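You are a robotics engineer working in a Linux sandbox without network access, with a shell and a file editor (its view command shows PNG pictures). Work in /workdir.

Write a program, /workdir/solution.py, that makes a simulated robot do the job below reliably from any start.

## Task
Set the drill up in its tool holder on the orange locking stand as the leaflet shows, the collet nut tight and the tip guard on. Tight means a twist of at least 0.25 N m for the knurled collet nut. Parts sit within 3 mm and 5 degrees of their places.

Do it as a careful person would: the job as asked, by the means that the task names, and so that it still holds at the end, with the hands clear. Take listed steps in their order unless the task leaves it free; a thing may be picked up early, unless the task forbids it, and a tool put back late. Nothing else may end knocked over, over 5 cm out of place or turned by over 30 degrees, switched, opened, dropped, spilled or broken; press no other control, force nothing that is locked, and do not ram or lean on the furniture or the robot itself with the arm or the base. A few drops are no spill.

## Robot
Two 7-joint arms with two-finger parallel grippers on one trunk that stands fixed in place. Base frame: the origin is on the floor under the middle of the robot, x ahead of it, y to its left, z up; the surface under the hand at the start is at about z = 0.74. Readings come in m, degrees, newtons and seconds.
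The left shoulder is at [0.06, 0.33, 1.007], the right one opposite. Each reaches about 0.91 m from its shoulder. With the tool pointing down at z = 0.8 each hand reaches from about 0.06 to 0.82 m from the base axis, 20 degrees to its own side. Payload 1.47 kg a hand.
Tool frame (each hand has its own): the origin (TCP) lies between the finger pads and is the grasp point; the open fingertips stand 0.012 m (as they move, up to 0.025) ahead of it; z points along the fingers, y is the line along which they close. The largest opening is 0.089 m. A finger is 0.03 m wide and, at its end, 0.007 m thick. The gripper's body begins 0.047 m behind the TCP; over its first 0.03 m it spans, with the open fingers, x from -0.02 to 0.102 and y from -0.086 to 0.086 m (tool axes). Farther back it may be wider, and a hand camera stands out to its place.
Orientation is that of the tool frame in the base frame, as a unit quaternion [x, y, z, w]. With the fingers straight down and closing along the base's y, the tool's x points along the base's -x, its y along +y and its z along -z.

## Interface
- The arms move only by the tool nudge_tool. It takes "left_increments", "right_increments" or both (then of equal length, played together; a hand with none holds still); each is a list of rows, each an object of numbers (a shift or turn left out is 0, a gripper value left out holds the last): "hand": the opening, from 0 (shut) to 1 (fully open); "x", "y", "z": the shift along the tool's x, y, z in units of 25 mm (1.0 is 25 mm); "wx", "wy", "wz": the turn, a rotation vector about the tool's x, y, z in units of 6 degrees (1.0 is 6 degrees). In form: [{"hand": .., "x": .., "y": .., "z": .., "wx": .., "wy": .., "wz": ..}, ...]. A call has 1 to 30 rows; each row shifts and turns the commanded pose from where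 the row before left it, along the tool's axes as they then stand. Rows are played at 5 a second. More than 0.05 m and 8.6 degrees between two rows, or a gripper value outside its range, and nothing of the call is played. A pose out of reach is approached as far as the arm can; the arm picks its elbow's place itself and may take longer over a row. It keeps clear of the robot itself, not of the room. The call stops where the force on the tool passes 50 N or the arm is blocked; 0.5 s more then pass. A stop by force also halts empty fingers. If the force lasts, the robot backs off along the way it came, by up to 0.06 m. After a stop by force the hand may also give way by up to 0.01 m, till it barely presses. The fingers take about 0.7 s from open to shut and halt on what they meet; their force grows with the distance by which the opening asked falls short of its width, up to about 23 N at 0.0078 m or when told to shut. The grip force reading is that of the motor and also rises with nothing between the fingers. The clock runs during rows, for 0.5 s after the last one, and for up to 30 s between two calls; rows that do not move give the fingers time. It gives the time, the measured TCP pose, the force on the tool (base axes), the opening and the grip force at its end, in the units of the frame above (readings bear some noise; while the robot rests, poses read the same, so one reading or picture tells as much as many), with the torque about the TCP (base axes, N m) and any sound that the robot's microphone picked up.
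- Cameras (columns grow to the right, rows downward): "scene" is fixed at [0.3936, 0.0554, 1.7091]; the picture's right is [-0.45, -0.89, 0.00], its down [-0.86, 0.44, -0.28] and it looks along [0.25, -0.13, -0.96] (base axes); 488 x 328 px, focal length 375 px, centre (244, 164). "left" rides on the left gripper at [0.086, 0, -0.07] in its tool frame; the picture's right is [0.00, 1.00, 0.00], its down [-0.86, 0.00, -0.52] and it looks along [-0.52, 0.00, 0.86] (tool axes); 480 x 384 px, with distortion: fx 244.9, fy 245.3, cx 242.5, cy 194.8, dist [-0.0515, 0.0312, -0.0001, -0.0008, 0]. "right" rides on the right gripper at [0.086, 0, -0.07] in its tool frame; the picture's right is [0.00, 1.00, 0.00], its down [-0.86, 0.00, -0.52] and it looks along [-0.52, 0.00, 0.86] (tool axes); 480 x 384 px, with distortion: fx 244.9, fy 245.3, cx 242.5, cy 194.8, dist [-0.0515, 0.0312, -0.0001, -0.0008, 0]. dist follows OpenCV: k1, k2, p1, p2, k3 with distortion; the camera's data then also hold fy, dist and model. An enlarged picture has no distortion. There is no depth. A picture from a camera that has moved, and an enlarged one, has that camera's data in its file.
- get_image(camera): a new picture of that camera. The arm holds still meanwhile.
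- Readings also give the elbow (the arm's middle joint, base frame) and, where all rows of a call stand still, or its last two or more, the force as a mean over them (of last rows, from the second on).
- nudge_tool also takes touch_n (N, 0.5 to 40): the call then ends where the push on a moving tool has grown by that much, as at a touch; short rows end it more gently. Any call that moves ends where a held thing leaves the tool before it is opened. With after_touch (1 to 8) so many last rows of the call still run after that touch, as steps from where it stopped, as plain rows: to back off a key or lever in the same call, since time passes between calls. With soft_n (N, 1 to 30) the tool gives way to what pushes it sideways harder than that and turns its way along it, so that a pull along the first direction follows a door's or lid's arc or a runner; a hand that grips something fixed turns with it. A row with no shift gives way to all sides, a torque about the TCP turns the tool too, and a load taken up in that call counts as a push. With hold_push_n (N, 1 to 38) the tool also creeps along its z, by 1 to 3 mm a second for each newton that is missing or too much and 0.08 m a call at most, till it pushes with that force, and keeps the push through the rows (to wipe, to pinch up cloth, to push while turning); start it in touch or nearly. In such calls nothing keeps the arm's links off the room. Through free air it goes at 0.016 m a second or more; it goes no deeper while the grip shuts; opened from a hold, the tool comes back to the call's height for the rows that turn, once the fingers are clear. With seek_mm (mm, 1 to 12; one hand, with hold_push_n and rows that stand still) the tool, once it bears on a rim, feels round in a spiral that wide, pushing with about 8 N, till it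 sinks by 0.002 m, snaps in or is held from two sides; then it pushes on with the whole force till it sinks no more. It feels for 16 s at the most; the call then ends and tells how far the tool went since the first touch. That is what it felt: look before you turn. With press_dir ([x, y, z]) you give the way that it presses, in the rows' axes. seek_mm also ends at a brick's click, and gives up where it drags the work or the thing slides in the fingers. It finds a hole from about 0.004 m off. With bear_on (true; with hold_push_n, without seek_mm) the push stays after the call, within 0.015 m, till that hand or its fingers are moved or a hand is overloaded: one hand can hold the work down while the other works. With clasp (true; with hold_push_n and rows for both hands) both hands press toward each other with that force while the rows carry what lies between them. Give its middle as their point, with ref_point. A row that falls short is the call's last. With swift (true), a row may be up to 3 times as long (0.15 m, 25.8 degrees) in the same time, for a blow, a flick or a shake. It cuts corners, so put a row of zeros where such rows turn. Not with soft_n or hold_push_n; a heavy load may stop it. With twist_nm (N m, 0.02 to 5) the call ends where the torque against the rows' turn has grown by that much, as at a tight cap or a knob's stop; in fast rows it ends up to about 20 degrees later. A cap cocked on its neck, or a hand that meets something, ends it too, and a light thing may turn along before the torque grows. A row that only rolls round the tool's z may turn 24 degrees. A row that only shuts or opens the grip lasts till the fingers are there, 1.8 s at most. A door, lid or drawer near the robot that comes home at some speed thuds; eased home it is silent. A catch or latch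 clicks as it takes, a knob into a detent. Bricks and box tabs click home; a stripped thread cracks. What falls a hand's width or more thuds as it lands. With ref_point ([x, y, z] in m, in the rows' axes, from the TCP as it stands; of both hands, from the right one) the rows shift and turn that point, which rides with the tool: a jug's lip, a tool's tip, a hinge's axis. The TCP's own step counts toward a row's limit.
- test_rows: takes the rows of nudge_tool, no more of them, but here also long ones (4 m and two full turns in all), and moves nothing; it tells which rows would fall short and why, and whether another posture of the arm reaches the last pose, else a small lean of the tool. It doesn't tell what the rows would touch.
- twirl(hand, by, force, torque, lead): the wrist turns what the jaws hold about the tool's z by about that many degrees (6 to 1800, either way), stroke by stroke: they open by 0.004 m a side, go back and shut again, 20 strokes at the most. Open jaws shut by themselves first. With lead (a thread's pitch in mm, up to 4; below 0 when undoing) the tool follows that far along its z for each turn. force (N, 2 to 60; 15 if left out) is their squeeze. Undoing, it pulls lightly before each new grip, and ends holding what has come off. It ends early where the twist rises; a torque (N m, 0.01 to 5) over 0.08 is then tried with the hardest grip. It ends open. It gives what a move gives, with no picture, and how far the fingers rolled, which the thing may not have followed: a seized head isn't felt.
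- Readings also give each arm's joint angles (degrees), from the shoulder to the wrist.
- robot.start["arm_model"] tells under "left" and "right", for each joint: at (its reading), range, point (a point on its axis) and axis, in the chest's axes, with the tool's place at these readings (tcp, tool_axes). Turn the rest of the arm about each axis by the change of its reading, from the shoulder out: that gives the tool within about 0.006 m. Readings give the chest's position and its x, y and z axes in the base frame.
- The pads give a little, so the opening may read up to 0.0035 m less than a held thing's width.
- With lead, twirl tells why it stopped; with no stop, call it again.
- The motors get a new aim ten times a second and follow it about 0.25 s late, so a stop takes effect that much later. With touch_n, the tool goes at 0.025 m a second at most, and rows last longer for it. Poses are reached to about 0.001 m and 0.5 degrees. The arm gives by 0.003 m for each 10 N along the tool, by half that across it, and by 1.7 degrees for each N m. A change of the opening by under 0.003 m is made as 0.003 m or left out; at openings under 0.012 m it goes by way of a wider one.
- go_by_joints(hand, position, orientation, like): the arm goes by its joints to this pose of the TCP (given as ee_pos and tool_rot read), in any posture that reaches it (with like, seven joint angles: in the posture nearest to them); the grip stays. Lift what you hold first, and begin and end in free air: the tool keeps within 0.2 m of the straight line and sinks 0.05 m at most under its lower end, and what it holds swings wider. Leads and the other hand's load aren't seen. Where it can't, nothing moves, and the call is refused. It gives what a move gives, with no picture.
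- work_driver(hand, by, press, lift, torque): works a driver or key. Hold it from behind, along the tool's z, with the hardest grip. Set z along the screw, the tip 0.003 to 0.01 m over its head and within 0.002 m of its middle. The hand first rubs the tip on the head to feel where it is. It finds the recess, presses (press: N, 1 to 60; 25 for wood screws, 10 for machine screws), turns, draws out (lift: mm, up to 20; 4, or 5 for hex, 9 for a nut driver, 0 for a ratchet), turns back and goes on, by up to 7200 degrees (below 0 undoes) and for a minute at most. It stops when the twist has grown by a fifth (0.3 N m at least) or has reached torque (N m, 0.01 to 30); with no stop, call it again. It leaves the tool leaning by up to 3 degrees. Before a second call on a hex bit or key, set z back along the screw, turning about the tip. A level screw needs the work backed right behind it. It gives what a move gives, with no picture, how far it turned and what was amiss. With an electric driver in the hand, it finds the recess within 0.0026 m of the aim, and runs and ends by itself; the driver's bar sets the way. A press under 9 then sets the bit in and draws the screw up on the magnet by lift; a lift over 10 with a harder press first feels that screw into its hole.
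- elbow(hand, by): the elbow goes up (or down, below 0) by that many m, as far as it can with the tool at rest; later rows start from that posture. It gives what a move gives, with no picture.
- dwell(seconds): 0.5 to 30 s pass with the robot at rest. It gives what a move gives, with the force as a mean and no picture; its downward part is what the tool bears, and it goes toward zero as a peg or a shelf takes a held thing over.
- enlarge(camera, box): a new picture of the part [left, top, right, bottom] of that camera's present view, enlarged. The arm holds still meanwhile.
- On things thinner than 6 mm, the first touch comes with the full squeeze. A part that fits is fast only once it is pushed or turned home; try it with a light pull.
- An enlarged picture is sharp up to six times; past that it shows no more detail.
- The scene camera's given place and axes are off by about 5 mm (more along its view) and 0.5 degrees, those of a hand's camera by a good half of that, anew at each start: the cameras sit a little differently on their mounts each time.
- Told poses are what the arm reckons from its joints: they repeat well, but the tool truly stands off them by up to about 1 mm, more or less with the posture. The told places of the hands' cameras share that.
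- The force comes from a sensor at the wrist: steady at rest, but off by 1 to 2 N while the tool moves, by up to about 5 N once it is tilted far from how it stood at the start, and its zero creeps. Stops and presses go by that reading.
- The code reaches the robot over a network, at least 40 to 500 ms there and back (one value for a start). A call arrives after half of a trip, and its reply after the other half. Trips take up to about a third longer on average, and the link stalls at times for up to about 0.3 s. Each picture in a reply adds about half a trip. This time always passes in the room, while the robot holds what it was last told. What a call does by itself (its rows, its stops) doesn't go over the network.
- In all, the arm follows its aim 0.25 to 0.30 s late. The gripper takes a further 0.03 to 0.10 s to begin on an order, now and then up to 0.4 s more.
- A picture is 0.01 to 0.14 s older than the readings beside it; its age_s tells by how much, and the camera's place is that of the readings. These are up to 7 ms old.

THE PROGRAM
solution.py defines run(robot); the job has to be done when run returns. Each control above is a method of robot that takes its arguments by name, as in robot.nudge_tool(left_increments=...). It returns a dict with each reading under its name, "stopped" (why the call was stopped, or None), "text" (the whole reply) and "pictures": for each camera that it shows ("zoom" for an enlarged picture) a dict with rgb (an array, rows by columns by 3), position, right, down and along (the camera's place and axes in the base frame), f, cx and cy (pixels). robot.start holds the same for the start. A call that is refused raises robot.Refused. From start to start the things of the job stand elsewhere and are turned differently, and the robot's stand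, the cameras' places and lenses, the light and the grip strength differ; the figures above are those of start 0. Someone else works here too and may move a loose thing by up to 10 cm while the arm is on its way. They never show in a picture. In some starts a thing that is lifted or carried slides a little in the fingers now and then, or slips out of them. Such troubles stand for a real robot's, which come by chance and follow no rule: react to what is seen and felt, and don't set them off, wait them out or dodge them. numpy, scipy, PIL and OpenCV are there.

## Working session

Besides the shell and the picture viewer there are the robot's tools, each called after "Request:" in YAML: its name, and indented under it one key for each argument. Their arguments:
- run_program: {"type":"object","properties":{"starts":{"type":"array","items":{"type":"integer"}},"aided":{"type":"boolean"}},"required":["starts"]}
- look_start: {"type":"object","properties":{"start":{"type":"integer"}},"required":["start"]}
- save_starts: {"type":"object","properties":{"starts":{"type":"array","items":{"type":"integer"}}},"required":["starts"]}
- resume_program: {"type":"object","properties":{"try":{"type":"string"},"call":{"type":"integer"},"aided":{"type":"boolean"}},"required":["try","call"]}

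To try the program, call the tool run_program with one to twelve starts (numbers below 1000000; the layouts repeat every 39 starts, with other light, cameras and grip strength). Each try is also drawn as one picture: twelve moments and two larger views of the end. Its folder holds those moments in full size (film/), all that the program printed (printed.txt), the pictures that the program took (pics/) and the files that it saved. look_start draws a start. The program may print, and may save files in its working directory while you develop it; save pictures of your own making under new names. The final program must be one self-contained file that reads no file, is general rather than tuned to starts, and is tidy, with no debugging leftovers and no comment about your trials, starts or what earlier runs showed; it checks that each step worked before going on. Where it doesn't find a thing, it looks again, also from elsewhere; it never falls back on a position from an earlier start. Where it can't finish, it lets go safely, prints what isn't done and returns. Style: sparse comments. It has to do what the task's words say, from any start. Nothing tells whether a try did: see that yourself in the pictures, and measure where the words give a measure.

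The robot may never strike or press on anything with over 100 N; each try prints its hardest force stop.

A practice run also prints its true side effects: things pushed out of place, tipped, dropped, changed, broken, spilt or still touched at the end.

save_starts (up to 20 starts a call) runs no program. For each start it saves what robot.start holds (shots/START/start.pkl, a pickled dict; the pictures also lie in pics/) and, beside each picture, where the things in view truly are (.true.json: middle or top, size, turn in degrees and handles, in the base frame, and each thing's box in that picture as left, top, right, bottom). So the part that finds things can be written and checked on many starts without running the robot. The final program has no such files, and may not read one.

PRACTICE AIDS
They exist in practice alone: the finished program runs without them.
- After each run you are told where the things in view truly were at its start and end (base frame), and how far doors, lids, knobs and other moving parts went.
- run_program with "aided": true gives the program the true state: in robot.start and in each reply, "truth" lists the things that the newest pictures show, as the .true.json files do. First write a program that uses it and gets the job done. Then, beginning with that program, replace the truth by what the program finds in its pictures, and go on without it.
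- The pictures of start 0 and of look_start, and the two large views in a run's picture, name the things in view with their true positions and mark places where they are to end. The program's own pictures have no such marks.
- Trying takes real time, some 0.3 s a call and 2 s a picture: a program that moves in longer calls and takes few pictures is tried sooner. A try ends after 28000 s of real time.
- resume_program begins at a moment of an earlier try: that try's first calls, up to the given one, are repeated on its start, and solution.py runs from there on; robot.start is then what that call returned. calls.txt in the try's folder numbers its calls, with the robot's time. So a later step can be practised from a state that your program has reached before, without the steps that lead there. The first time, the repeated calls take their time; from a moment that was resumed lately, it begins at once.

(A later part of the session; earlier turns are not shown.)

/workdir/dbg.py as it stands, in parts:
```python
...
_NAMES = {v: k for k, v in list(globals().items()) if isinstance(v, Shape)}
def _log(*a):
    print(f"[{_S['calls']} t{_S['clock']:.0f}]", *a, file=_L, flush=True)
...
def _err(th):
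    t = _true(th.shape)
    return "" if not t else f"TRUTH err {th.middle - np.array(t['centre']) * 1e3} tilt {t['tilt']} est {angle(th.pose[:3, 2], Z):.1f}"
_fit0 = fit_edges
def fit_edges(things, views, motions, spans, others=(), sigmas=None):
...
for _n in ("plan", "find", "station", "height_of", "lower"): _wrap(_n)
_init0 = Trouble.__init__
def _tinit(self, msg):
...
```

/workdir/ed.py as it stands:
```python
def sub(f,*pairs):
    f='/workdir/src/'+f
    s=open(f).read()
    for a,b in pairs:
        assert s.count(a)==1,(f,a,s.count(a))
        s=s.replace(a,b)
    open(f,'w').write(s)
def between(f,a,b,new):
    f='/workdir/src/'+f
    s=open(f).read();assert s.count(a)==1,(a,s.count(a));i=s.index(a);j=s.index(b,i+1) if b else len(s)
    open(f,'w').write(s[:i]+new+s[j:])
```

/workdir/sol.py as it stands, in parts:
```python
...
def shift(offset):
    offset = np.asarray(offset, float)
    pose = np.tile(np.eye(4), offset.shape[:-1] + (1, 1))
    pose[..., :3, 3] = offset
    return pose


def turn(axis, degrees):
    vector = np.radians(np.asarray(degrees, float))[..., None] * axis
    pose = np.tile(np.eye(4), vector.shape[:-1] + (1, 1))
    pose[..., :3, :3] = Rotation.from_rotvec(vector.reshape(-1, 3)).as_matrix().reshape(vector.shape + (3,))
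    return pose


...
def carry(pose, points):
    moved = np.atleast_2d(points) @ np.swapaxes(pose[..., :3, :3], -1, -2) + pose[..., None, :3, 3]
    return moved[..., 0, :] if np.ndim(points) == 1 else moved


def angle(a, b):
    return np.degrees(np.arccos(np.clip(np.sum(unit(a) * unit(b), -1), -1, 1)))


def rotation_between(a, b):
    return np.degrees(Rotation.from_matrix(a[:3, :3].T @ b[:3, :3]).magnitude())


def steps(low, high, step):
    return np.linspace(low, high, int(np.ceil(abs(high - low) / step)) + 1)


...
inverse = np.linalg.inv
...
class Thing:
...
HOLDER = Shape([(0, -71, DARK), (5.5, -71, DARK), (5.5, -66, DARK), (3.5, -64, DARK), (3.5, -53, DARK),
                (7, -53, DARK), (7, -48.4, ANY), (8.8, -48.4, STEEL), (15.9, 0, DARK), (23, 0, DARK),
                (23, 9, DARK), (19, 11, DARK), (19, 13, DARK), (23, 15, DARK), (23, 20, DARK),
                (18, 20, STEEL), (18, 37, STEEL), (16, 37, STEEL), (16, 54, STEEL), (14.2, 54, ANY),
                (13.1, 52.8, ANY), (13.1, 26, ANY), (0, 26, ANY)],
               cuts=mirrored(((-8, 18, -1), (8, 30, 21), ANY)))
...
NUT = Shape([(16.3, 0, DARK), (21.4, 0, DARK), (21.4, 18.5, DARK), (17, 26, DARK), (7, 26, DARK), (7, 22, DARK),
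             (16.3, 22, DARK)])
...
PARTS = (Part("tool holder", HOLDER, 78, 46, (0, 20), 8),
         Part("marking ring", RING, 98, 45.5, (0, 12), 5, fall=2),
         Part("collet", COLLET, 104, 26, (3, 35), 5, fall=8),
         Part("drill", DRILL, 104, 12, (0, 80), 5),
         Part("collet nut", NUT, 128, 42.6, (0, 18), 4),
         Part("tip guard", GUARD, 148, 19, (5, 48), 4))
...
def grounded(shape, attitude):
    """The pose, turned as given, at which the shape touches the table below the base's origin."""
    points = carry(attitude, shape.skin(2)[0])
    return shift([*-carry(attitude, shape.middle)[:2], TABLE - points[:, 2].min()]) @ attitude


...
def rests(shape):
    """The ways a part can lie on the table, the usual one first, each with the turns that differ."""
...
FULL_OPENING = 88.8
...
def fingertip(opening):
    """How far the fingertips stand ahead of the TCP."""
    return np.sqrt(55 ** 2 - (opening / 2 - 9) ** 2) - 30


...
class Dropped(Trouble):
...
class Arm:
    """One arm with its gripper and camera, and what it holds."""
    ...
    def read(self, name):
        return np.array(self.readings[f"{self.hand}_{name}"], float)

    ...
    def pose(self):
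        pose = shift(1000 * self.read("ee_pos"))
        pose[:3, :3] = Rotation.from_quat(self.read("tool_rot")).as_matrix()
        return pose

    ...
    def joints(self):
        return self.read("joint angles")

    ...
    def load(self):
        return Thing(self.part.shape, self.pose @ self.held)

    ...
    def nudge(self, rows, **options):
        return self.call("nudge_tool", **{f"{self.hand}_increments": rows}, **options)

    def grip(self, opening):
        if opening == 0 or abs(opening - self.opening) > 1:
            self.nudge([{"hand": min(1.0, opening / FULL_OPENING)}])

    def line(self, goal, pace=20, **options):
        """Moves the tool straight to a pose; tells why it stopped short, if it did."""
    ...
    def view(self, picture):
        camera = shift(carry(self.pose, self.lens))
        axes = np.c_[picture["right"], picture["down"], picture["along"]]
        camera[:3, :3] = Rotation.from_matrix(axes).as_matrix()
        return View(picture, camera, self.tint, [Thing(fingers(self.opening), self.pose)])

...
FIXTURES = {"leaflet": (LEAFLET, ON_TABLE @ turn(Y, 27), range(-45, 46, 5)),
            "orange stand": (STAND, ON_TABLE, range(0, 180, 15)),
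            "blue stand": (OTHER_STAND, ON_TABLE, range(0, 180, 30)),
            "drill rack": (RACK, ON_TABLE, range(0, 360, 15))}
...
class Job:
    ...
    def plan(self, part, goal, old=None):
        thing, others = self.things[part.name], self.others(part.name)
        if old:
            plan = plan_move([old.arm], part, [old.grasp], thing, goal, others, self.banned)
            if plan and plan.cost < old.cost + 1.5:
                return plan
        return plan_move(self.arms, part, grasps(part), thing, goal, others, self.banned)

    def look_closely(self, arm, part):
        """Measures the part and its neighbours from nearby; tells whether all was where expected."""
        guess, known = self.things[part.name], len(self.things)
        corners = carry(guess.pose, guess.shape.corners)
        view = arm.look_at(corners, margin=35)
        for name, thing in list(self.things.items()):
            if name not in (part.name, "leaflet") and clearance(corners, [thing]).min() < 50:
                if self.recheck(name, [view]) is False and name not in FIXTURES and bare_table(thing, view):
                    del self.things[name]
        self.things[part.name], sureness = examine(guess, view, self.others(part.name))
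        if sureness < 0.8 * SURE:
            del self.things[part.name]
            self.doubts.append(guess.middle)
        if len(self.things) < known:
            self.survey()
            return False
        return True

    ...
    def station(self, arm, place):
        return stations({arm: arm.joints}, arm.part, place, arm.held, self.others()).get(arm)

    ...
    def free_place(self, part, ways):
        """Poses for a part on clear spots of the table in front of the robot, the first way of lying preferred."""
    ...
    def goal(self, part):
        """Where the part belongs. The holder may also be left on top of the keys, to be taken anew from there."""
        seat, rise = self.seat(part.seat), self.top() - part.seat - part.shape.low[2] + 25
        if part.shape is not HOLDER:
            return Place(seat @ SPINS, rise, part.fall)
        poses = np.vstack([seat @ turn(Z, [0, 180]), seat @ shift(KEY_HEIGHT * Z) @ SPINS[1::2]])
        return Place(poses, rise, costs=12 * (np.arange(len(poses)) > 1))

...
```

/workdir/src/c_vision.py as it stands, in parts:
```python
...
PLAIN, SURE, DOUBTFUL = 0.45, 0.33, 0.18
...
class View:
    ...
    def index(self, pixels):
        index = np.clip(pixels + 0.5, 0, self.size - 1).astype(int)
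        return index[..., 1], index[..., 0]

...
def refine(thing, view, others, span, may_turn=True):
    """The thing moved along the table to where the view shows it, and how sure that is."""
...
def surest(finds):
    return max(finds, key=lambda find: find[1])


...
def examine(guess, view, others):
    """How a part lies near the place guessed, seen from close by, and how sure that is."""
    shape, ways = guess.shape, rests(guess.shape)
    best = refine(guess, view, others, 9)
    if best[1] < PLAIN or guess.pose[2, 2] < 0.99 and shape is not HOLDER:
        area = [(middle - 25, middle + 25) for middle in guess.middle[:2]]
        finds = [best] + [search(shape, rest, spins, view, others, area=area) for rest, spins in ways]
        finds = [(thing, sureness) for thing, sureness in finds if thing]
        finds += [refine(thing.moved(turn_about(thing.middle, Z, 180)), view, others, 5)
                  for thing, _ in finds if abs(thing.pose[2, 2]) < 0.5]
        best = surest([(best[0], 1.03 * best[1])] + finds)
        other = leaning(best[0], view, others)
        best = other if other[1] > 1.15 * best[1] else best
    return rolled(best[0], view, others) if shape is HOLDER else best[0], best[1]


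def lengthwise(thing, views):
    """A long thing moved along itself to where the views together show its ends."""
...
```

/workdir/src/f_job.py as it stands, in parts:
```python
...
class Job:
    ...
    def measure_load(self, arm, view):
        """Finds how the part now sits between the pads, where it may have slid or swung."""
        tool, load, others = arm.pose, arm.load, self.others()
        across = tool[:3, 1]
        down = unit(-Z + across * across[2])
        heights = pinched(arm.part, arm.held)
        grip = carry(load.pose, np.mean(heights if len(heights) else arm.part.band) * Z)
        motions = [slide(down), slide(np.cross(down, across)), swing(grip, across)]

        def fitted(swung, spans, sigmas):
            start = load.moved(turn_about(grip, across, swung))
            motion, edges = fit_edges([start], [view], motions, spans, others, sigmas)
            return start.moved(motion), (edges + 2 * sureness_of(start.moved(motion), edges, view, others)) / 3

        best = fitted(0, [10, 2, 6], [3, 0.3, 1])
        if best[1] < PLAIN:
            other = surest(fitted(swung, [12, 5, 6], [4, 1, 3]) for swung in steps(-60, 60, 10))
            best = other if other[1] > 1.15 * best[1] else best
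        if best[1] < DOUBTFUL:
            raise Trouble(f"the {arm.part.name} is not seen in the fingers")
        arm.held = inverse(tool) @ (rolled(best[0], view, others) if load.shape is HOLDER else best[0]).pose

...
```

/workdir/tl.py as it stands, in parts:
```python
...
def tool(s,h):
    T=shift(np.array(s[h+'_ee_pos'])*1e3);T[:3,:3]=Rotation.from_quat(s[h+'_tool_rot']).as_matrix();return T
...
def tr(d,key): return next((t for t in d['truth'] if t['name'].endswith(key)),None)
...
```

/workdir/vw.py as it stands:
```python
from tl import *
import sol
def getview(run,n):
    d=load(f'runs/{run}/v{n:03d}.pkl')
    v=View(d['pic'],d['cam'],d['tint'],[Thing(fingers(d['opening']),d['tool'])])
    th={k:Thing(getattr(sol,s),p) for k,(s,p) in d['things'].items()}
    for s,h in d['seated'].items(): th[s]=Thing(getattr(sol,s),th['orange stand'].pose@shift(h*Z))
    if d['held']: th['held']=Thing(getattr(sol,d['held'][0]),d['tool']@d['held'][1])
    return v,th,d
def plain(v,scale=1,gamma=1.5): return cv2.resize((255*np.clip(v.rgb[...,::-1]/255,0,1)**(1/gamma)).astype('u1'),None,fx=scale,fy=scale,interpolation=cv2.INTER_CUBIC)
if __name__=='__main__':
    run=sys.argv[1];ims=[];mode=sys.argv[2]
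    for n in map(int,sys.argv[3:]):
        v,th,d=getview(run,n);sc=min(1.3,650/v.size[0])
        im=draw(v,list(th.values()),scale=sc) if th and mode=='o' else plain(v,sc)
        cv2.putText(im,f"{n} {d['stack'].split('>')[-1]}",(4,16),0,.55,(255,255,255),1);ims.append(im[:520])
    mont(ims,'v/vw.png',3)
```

```bash
cd /workdir && export OMP_NUM_THREADS=1 OPENBLAS_NUM_THREADS=1 && python3 - <<'E'
from ed import *
sub('f_job.py',("""        best = fitted(0, [10, 2, 6], [3, 0.3, 1])
        if best[1] < PLAIN:
            other = surest(fitted(swung, [12, 5, 6], [4, 1, 3]) for swung in steps(-60, 60, 10))
            best = other if other[1] > 1.15 * best[1] else best
""","""        best = fitted(0, [10, 2, 6], [3, 0.3, 1])
        other = surest(fitted(swung, [12, 5, 6], [4, 1, 3]) for swung in steps(-60, 60, 10))
        best = other if other[1] > 1.1 * best[1] else best
"""))
s=open('dbg.py').read()
a=s.index('_fit0 = fit_edges');b=s.index('_init0 = ')
s=s[:a]+'''def _show(th): return f"{_NAMES.get(th.shape)} {th.middle} ax {np.round(th.pose[:3, 2] * 100).astype(int)} {_err(th)}"
_ex0 = examine
def examine(guess, view, others):
    t = time.time(); th, q = _ex0(guess, view, others)
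    _log("EXAMINE", view.n, _show(th), "d", th.middle - guess.middle, "%.0fdeg" % rotation_between(th.pose, guess.pose), "q%.2f %.0fs" % (q, time.time() - t))
    return th, q
def _wrap(name):
    f0 = getattr(Job, name)
    def f(self, *a, **k):
        t = time.time()
        before = a[0].held if name == "measure_load" else self.things["orange stand"].pose if name == "measure_stand" else None
        r = f0(self, *a, **k)
        if name == "plan":
            if r is None: _log("PLAN none", a[0].name, "%.1fs" % (time.time() - t))
            else:
                H = r.grasp.tool; T = r.pick.tool
                _log("PLAN", a[0].name, r.arm.hand, "cost %.1f/%.1f/%.1f" % (r.cost, r.grasp.cost, r.pick.cost), "lean %.0f" % (angle(H[:3, 2], -Z) * np.sign(H[2, 0])), "tip", carry(H, fingertip(a[0].width) * Z), "tilt %.0f" % angle(T[:3, 2], -Z), "open", r.pick.opening, "%.1fs" % (time.time() - t))
        elif name == "find":
            th = self.things.get(a[0]); _log("FIND", a[0], th and _show(th), "%.1fs" % (time.time() - t))
        elif name == "station": _log("STATION", *(("cost %.1f" % r.cost, r.tool[:3, 3], "fall", r.fall, r.joints.round()) if r else ("none",)))
        elif name == "measure_load": _log("LOAD", _show(a[0].load), "d", (a[0].held - before)[:3, 3], "%.1fdeg" % rotation_between(before, a[0].held))
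        elif name == "measure_stand": _log("STAND", self.things["orange stand"].pose[:2, 3], "d", (self.things["orange stand"].pose - before)[:2, 3])
        elif name == "recheck":
            if r is False: _log("RECHECK failed", a[0])
        else: _log(name.upper(), r)
        return r
    setattr(Job, name, f)
for _n in ("plan", "find", "station", "height_of", "lower", "measure_load", "measure_stand", "recheck"): _wrap(_n)
'''+s[b:]
open('dbg.py','w').write(s)
open('drop.py','w').write('''# ---- development: practise drops
_D = dict(rng=None, due={})
def _drop(arm):
    rng = _D["rng"]; part = arm.part; _D["due"][part] = "done"
    a = rng.normal(0, 1, 4) * [0.25, 0.25, 0.6, 0.6] * rng.uniform(0.2, 1)
    row = dict(x=float(a[0]), y=float(a[1]), wx=float(np.clip(a[2], -.9, .9)), wy=float(np.clip(a[3], -.9, .9)))
    _log("DROP", part.name, "from", arm.load.middle)
    arm.part = None; arm.aimed = None
    arm.nudge([dict(row, hand=(part.width + 6) / FULL_OPENING), row, row, {}, {}, {}]); arm.grip(0)
    if arm.opening > 5:
        arm.part = part; return
    raise Dropped(f"practice drop of the {part.name}")
def _due(arm):
    if _D["rng"] is None: _D["rng"] = np.random.default_rng(int(arm.robot.start["pictures"]["scene"]["rgb"].sum()) + _SEED)
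    return arm.part and _D["due"].setdefault(arm.part, _D["rng"].choice(["lift", "travel"], p=[.6, .4]) if arm.part.name in _WHICH else "done")
_lift0 = Job.lift
def _lift(self, arm, *a):
    if _due(arm) == "lift":
        arm.line(shift(_D["rng"].uniform(25, 75) * Z) @ arm.pose, pace=12); _drop(arm)
    return _lift0(self, arm, *a)
Job.lift = _lift
_go0 = Arm.go
def _go(self, joints, *a):
    if _due(self) == "travel":
        _go0(self, self.joints + (joints - self.joints) * _D["rng"].uniform(0.1, 0.9)); _drop(self)
    return _go0(self, joints, *a)
Arm.go = _go
_SEED = 1; _WHICH = [p.name for p in PARTS]
''')
E
python3 build.py && (python3 t_hand.py 012_start{3,4,5,6,10,1} > v/h1.txt &  python3 t_hand.py 012_start{7,9,11,12} > v/h2.txt; wait); cat v/h1.txt v/h2.txt | sed 's/  */ /g' | awk '{ if ($0 ~ /tilt ([2-9]|[1-9][0-9])\// || $0 ~ /FAIL/) print}'
cat > t_leaf.py <<'E'
from vw import *
for s in map(int,sys.argv[1:]):
    run=f'012_start{s}';vs=[getview(run,n)[0] for n in (2,4)];v,th,d=getview(run,5)
    if 'leaflet' not in th: th=getview(run,7)[1]
    T=None
    for f in sorted(glob.glob(f'runs/{run}/v*.pkl')):
        T=T or tr(load(f),'leaflet')
    t=time.time();n=lengthwise(th['leaflet'],vs);e=lambda x:(np.array(T['centre'])*1e3-x.middle)@x.pose[:3,1] if T else (x.middle-n.middle)@x.pose[:3,1]
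    print(s,bool(T),'before %.0f after %.0f'%(e(th['leaflet']),e(n)),'%.1fs'%(time.time()-t),flush=True)
E
(python3 t_leaf.py 0 1 2 3 4 5 & python3 t_leaf.py 6 7 9 10 11 12; wait)
```

```text
start3 30 NUT [ 0.9 -0.6 -0.4] tilt 0/0 wide 0.8 | pv 3 [ 1.1 -0.4 -0.1] tilt 2/0 wide 0.8
start5 10 RING [ 0.2 0.1 -0.5] tilt 1/0 wide 0.71 | pv 30 [-0.2 0.3 -1.1] tilt 2/0 wide 0.7
start6 12 RING [-0.1 1.1 -0.4] tilt 1/0 wide 0.65 | pv 26 [-0.1 1.1 -0.4] tilt 2/0 wide 0.65
start6 16 COLLET [-0.5 1.7 -0.7] tilt 0/0 wide 0.51 | pv 4 [-0.2 1.5 -0.9] tilt 2/0 wide 0.51
start6 24 NUT [ 0. 0.5 -0.5] tilt 0/0 wide 0.67 | pv -7 [-0.1 0.4 -0.6] tilt 3/0 wide 0.66
start10 6 HOLDER [-0.7 -2.5 2.6] tilt 13/16 wide 0.49 | pv -25 [-0.7 -3. 2.9] tilt 13/16 wide 0.46
start1 6 HOLDER [ 0.4 1.1 -0.3] tilt 49/48 wide 0.6 | pv 17 [-0.5 -0.6 1.4] tilt 49/48 wide 0.43
start11 6 HOLDER [ 0.3 -0.4 0.1] tilt 90/90 wide 0.54 | pv 7 [0.6 0.1 0.2] tilt 90/90 wide 0.48
start11 20 DRILL [-0.3 -0.4 -1.3] tilt 2/0 wide 0.47 | pv 11 [ 0.1 -0.1 -1. ] tilt 2/0 wide 0.44
start12 18 COLLET [ 0.8 -0.3 -0.1] tilt 0/0 wide 0.55 | pv 4 [ 1.1 -0.5 -0.3] tilt 2/0 wide 0.55
6 True before -158 after 2 0.6s
0 True before -0 after -0 0.6s
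1 True before 2 after 2 0.5s
7 True before -161 after -2 0.5s
9 True before -1 after -0 0.5s
2 True before 0 after 0 0.5s
10 True before -160 after -1 0.6s
3 True before 1 after 2 1.0s
11 True before -1 after -1 0.7s
4 True before -1 after -1 0.7s
12 True before 2 after 2 0.6s
5 True before -2 after -1 0.6s
```

```bash
cd /workdir && export OMP_NUM_THREADS=1 OPENBLAS_NUM_THREADS=1 && cat > t_ex.py <<'E'
from vw import *
KEY={"tool holder": "holder", "marking ring": "ring", "collet": "collet", "drill": "bit", "collet nut": "nut", "tip guard": "guard"}
def show(t,d,name):
    T=tr(d,KEY[name]);a=t.pose[:3,2]
    return f"E {(t.middle-np.array(T['centre'])*1e3).round(1)} tilt {angle(a,Z):.0f}/{T['tilt']} yaw {np.degrees(np.arctan2(a[1],a[0])):.0f}/{T['yaw']:.0f}" if T else str(t.middle)
def target(d,th):
    c=carry(d['tool'],75*Z);return min((k for k in th if k in KEY),key=lambda k:np.linalg.norm(th[k].middle-c))
if __name__=='__main__':
  for a in sys.argv[1:]:
    run,ns=a.split(':')
    for f in sorted(glob.glob(f'runs/{run}/v*.pkl')):
        n=int(f[-7:-4]);d=load(f)
        if not d['stack'].endswith('look_closely') or ns and str(n) not in ns.split(','): continue
        v,th,d=getview(run,n);name=target(d,th);o=[t for k,t in th.items() if k!=name];t0=time.time()
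        q0=refine(th[name],v,o,9)[1];t,q=examine(th[name],v,o)
        print(run[4:],n,name,'q %.2f -> %.2f'%(q0,q),show(t,d,name),'%.1fs'%(time.time()-t0),flush=True)
E
(python3 t_ex.py 012_start{1,10,2,3,4,5}: > v/e1.txt & python3 t_ex.py 012_start{6,7,9,11,12}: >v/e2.txt; wait); cat v/e1.txt v/e2.txt | sed 's/  */ /g'
```

```text
start1 5 tool holder q 0.53 -> 0.53 E [-0.3 0.7 -0.5] tilt 90/90 yaw -175/-175 1.4s
start1 7 tool holder q 0.21 -> 0.54 E [-0.1 1.3 -0.5] tilt 77/77 yaw -126/-127 6.2s
start10 5 tool holder q 0.39 -> 0.40 E [-0.8 -0.4 -0.5] tilt 90/90 yaw 118/119 5.8s
start10 9 tool holder q 0.19 -> 0.54 E [ 1.6 -0.4 0.6] tilt 77/77 yaw -41/-40 5.6s
start10 18 tool holder q 0.04 -> 0.13 E [465.3 630.9 14.9] tilt 61/77 yaw 91/-40 6.4s
start10 36 tool holder q 0.10 -> 0.50 E [-1.6 0.6 0.6] tilt 77/77 yaw -41/-40 4.4s
start2 5 tool holder q 0.00 -> 0.03 E [-24.8 -29. 2. ] tilt 95/90 yaw -7/-70 7.6s
start2 8 tool holder q 0.51 -> 0.51 E [ 1.2 -0.4 -0.5] tilt 90/90 yaw -69/-70 1.2s
start2 11 tool holder q 0.49 -> 0.49 E [ 1.4 -0.1 -0.5] tilt 90/90 yaw -69/-70 1.4s
start2 21 tool holder q 0.17 -> 0.41 E [ 1.3 -1. 0.4] tilt 76/77 yaw -66/-66 6.4s
start3 5 tool holder q 0.00 -> 0.00 E [45.3 48.4 -0.7] tilt 88/90 yaw 63/-76 7.5s
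start3 8 tool holder q 0.47 -> 0.47 E [ 0.6 -1.5 -0.5] tilt 90/90 yaw -77/-76 1.7s
start3 9 tool holder q 0.46 -> 0.46 E [ 0.6 -1.2 -0.5] tilt 90/90 yaw -77/-76 1.4s
start3 14 marking ring q 0.18 -> 0.72 E [ 0.7 -0.3 0. ] tilt 0/0 yaw 0/-20 1.5s
start3 17 marking ring q 0.73 -> 0.73 E [ 0.5 -0.4 0. ] tilt 0/0 yaw 0/-20 0.1s
start3 21 collet q 0.58 -> 0.58 E [ 0.5 -1. 0. ] tilt 0/0 yaw 0/-72 0.1s
start3 25 drill q 0.51 -> 0.51 E [-0.3 -0.6 0.5] tilt 0/0 yaw 0/180 0.1s
start3 29 collet nut q 0.76 -> 0.76 E [0.7 0.2 0. ] tilt 0/0 yaw 0/150 0.1s
start3 35 tip guard q 0.72 -> 0.72 E [ 0.3 -0.5 0. ] tilt 0/0 yaw 0/172 0.1s
start4 5 tool holder q 0.45 -> 0.45 E [ 1.8 -0.9 -0.5] tilt 90/90 yaw 171/171 1.4s
start4 9 marking ring q 0.75 -> 0.75 E [ 0.4 -0.7 0. ] tilt 0/0 yaw 0/-173 0.1s
start4 15 collet q 0.63 -> 0.63 E [ 0.4 -0.3 0. ] tilt 0/0 yaw 0/-51 0.1s
start4 19 drill q 0.54 -> 0.54 E [ 0.1 -0.4 0.5] tilt 0/0 yaw 0/180 0.1s
start4 24 collet nut q 0.55 -> 0.55 E [ 0.7 -0.6 0. ] tilt 0/0 yaw 0/76 0.1s
start4 28 collet nut q 0.00 -> 0.26 E [14.9 -6.1 8.6] tilt 114/0 yaw -19/82 2.7s
start4 31 collet nut q 0.63 -> 0.63 E [-0.4 -0.4 0. ] tilt 0/0 yaw 0/82 0.1s
start4 35 collet nut q 0.63 -> 0.63 E [ 0.2 -0.1 0. ] tilt 0/0 yaw 0/81 0.1s
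start4 39 collet nut q 0.62 -> 0.62 E [-0.4 -0.3 0. ] tilt 0/0 yaw 0/78 0.1s
start4 45 tip guard q 0.74 -> 0.74 E [-0.5 -0.1 0. ] tilt 0/0 yaw 0/70 0.1s
start5 5 tool holder q 0.58 -> 0.58 E [-0.5 -0. -0.5] tilt 90/90 yaw 89/89 1.1s
start5 9 marking ring q 0.73 -> 0.73 E [ 1. -0.8 0. ] tilt 0/0 yaw 0/17 0.1s
start5 13 collet q 0.62 -> 0.62 E [ 0.7 -0.6 0. ] tilt 0/0 yaw 0/123 0.1s
start5 17 drill q 0.61 -> 0.61 E [-0. 0.2 0.5] tilt 0/0 yaw 0/180 0.1s
start5 21 collet nut q 0.76 -> 0.76 E [0.6 0.1 0. ] tilt 0/0 yaw 0/4 0.1s
start5 27 tip guard q 0.74 -> 0.74 E [-0.2 -0.4 0. ] tilt 0/0 yaw 0/138 0.1s
start6 5 tool holder q 0.36 -> 0.37 E [ 1.8 2. -0.5] tilt 90/90 yaw -171/-171 6.8s
start6 11 marking ring q 0.69 -> 0.69 E [0.3 0.7 0. ] tilt 0/0 yaw 0/-114 0.1s
start6 15 collet q 0.61 -> 0.61 E [-0.8 0.5 0. ] tilt 0/0 yaw 0/-33 0.1s
start6 19 drill q 0.53 -> 0.53 E [ 0.3 -0.5 0.5] tilt 0/0 yaw 0/180 0.1s
start6 23 collet nut q 0.71 -> 0.71 E [ 0.7 -0.2 0. ] tilt 0/0 yaw 0/-82 0.1s
start6 29 tip guard q 0.68 -> 0.68 E [-0. 1.7 0. ] tilt 0/0 yaw 0/62 0.1s
start7 5 tool holder q 0.52 -> 0.52 E [ 0.7 1.8 -0.5] tilt 90/90 yaw -129/-129 1.4s
start7 6 tool holder q 0.51 -> 0.51 E [ 1.2 0.7 -0.5] tilt 90/90 yaw -129/-129 1.3s
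start7 16 tool holder q 0.48 -> 0.48 E [-0.2 0.7 -0.5] tilt 90/90 yaw -3/-6 1.4s
start7 23 marking ring q 0.73 -> 0.73 E [0.5 1.2 0. ] tilt 0/0 yaw 0/132 0.1s
start7 27 collet q 0.64 -> 0.64 E [1. 0.3 0. ] tilt 0/0 yaw 0/108 0.1s
start7 31 drill q 0.52 -> 0.52 E [0. 0. 0.5] tilt 0/0 yaw 0/-180 0.1s
start7 35 collet nut q 0.52 -> 0.52 E [0.7 0.1 0. ] tilt 0/0 yaw 0/-34 0.1s
start7 41 tip guard q 0.60 -> 0.60 E [-0.2 0.6 0. ] tilt 0/0 yaw 0/72 0.1s
start9 5 tool holder q 0.55 -> 0.55 E [ 0.3 -0.5 -0.5] tilt 90/90 yaw 14/14 1.8s
start9 9 marking ring q 0.69 -> 0.69 E [0.7 0.2 0. ] tilt 0/0 yaw 0/115 0.1s
start9 15 collet q 0.60 -> 0.60 E [0.9 0.7 0. ] tilt 0/0 yaw 0/88 0.1s
start9 19 drill q 0.52 -> 0.52 E [0.5 0.1 0.5] tilt 0/0 yaw 0/180 0.1s
start9 23 collet nut q 0.64 -> 0.64 E [ 0.4 -0.4 0. ] tilt 0/0 yaw 0/89 0.1s
start9 29 tip guard q 0.70 -> 0.70 E [0.6 0.7 0. ] tilt 0/0 yaw 0/1 0.1s
start11 5 tool holder q 0.53 -> 0.53 E [ 0.5 -0. -0.5] tilt 90/90 yaw -116/-117 1.4s
start11 7 tool holder q 0.57 -> 0.57 E [-0.2 -0.7 -0.5] tilt 90/90 yaw -40/-40 1.5s
start11 11 marking ring q 0.76 -> 0.76 E [0.6 0.1 0. ] tilt 0/0 yaw 0/102 0.1s
start11 15 collet q 0.65 -> 0.65 E [1. 0. 0.] tilt 0/0 yaw 0/-46 0.2s
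start11 19 drill q 0.53 -> 0.53 E [ 0.4 -1. 0.5] tilt 0/0 yaw 0/180 0.1s
start11 24 collet nut q 0.71 -> 0.71 E [ 0.9 -0.3 0. ] tilt 0/0 yaw 0/53 0.1s
start11 31 tip guard q 0.73 -> 0.73 E [ 0.6 -0.3 0. ] tilt 0/0 yaw 0/-58 0.1s
start12 5 tool holder q 0.54 -> 0.54 E [ 0.3 -0.1 -0.5] tilt 90/90 yaw 21/21 1.4s
start12 9 marking ring q 0.75 -> 0.75 E [-0.4 -0.8 0. ] tilt 0/0 yaw 0/138 0.1s
start12 13 marking ring q 0.74 -> 0.74 E [ 0.8 -1.3 0. ] tilt 0/0 yaw 0/110 0.1s
start12 17 collet q 0.64 -> 0.64 E [ 1. -0.5 0. ] tilt 0/0 yaw 0/-39 0.1s
start12 21 drill q 0.49 -> 0.49 E [-0.4 0.1 0.5] tilt 0/0 yaw 0/-180 0.1s
start12 25 collet nut q 0.67 -> 0.67 E [ 0.5 -1.2 0. ] tilt 0/0 yaw 0/-127 0.1s
start12 31 tip guard q 0.66 -> 0.66 E [-0.3 0.1 0. ] tilt 0/0 yaw 0/77 0.1s
```

```bash
cd /workdir && export OMP_NUM_THREADS=1 OPENBLAS_NUM_THREADS=1 && python3 - <<'E'
from ed import *
sub('f_job.py',("        if sureness < 0.8 * SURE:\n            del","        if sureness < 0.9 * SURE:\n            del"))
sub('c_vision.py',("(middle - 25, middle + 25)","(middle - 45, middle + 45)"))
E
python3 build.py dbg.py drop.py && python3 -m pyflakes sol.py 2>/dev/null; python3 - <<'E'
from vw import *
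import sol
class R:
    start=load('shots/1/start.pkl')
    class Refused(Exception): pass
job=Job(R());v,th,d=getview('012_start1',5);job.things=th
for p in PARTS[:1]:
    t=time.time();pl=job.plan(p,job.goal(p));print(p.name,pl.cost,pl.grasp.cost,pl.arm.hand,time.time()-t)
    a=pl.arm;a.part=p;a.held=inverse(pl.grasp.tool);s=job.station(a,job.goal(p));print(s)
    s=job.station(a,job.free_place(p,[rests(p.shape)[0][0],grounded(p.shape,np.eye(4))]));print(s)
job.arms[0].part=job.arms[1].part=None
# odd poses
rng=np.random.default_rng(0)
for i,p in enumerate(PARTS):
    job.seated={q:q.seat-(6*(q.shape is NUT)) for q in PARTS[:i]}
    job.things={k:t for k,t in th.items() if k in FIXTURES}
    for k,(rest,spins) in enumerate(rests(p.shape)):
        for yaw in ((0,) if len(spins)==1 else (0,90,180,270)):
            job.things[p.name]=Thing(p.shape,shift([500,-50,0])@turn(Z,yaw)@rest@turn(Z,yaw/3 if p.shape is HOLDER else 0))
            t=time.time();pl=job.plan(p,job.goal(p));how='direct'
            if pl is None: pl=job.plan(p,job.free_place(p,[r for r,_ in rests(p.shape)[:2]]));how='rearr'
            print(p.name,k,yaw,how,pl and '%.1f %.1f lean %.0f'%(pl.cost,pl.grasp.cost,angle(pl.grasp.tool[:3,2],-Z)),'%.1fs'%(time.time()-t),flush=True)
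E
```

```text
tool holder 16.494323496088203 6.958333333333334 left 8.303888320922852
Station(cost=np.float64(15.791515674445682), tool=array([[  0.12,   0.94,   0.32, 622.48],
       [  0.32,  -0.34,   0.88,  83.62],
       [  0.94,   0.  ,  -0.34, 850.56],
       [  0.  ,   0.  ,   0.  ,   1.  ]]), joints=array([ 54.08,  61.81, -17.36,  63.58, -46.64,  91.49, 126.  ]), opening=58, fall=np.float64(0.0))
Station(cost=np.float64(13.608459819484239), tool=array([[  0.26,  -0.64,   0.72, 386.19],
       [ -0.22,  -0.77,  -0.6 , -48.41],
       [  0.94,   0.  ,  -0.34, 834.56],
       [  0.  ,   0.  ,   0.  ,   1.  ]]), joints=array([ 57.98,  39.85,   0.02, 149.76,  17.2 , -79.17,   3.  ]), opening=58, fall=np.float64(0.0))
tool holder 0 0 direct 9.0 3.6 lean 70 8.3s
tool holder 0 90 direct 9.0 3.6 lean 70 7.8s
tool holder 0 180 direct 12.2 6.0 lean 60 12.4s
tool holder 0 270 direct 16.9 8.0 lean 80 15.9s
tool holder 1 0 direct 9.0 3.6 lean 70 10.6s
tool holder 1 90 direct 8.6 3.6 lean 45 10.1s
tool holder 1 180 direct 9.6 3.6 lean 70 13.7s
tool holder 1 270 direct 14.6 7.7 lean 70 22.3s
marking ring 0 0 direct 4.9 0.7 lean 0 1.2s
marking ring 1 0 direct 9.2 3.3 lean 60 3.7s
marking ring 1 90 direct 9.0 3.3 lean 60 6.0s
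marking ring 1 180 direct 9.5 3.3 lean 60 6.0s
marking ring 1 270 direct 9.2 3.3 lean 60 4.9s
collet 0 0 direct 10.7 5.1 lean 0 19.0s
collet 1 0 direct 16.1 10.0 lean 80 6.6s
collet 1 90 direct 15.9 10.0 lean 80 4.6s
collet 1 180 direct 16.4 10.0 lean 80 5.4s
collet 1 270 direct 16.1 10.0 lean 80 6.5s
collet 2 0 rearr 21.0 6.0 lean 120 10.8s
drill 0 0 direct 12.5 8.1 lean 90 1.7s
drill 0 90 direct 12.4 8.1 lean 90 1.6s
drill 0 180 direct 12.6 8.1 lean 90 1.7s
drill 0 270 direct 12.6 8.1 lean 90 1.6s
collet nut 0 0 direct 4.6 0.6 lean 0 1.0s
collet nut 1 0 direct 8.3 3.2 lean 60 6.7s
collet nut 1 90 direct 8.1 3.2 lean 60 7.8s
collet nut 1 180 direct 8.6 2.5 lean 45 9.0s
collet nut 1 270 direct 8.1 2.5 lean 45 7.3s
collet nut 2 0 rearr 20.9 6.3 lean 120 3.4s
tip guard 0 0 direct 5.0 0.1 lean 0 11.0s
tip guard 1 0 direct 10.6 4.6 lean 90 2.4s
tip guard 1 90 direct 10.6 4.6 lean 90 2.4s
tip guard 1 180 direct 10.8 4.6 lean 90 2.9s
tip guard 1 270 direct 10.7 4.6 lean 90 3.2s
tip guard 2 0 rearr 22.2 7.3 lean 120 14.0s
```

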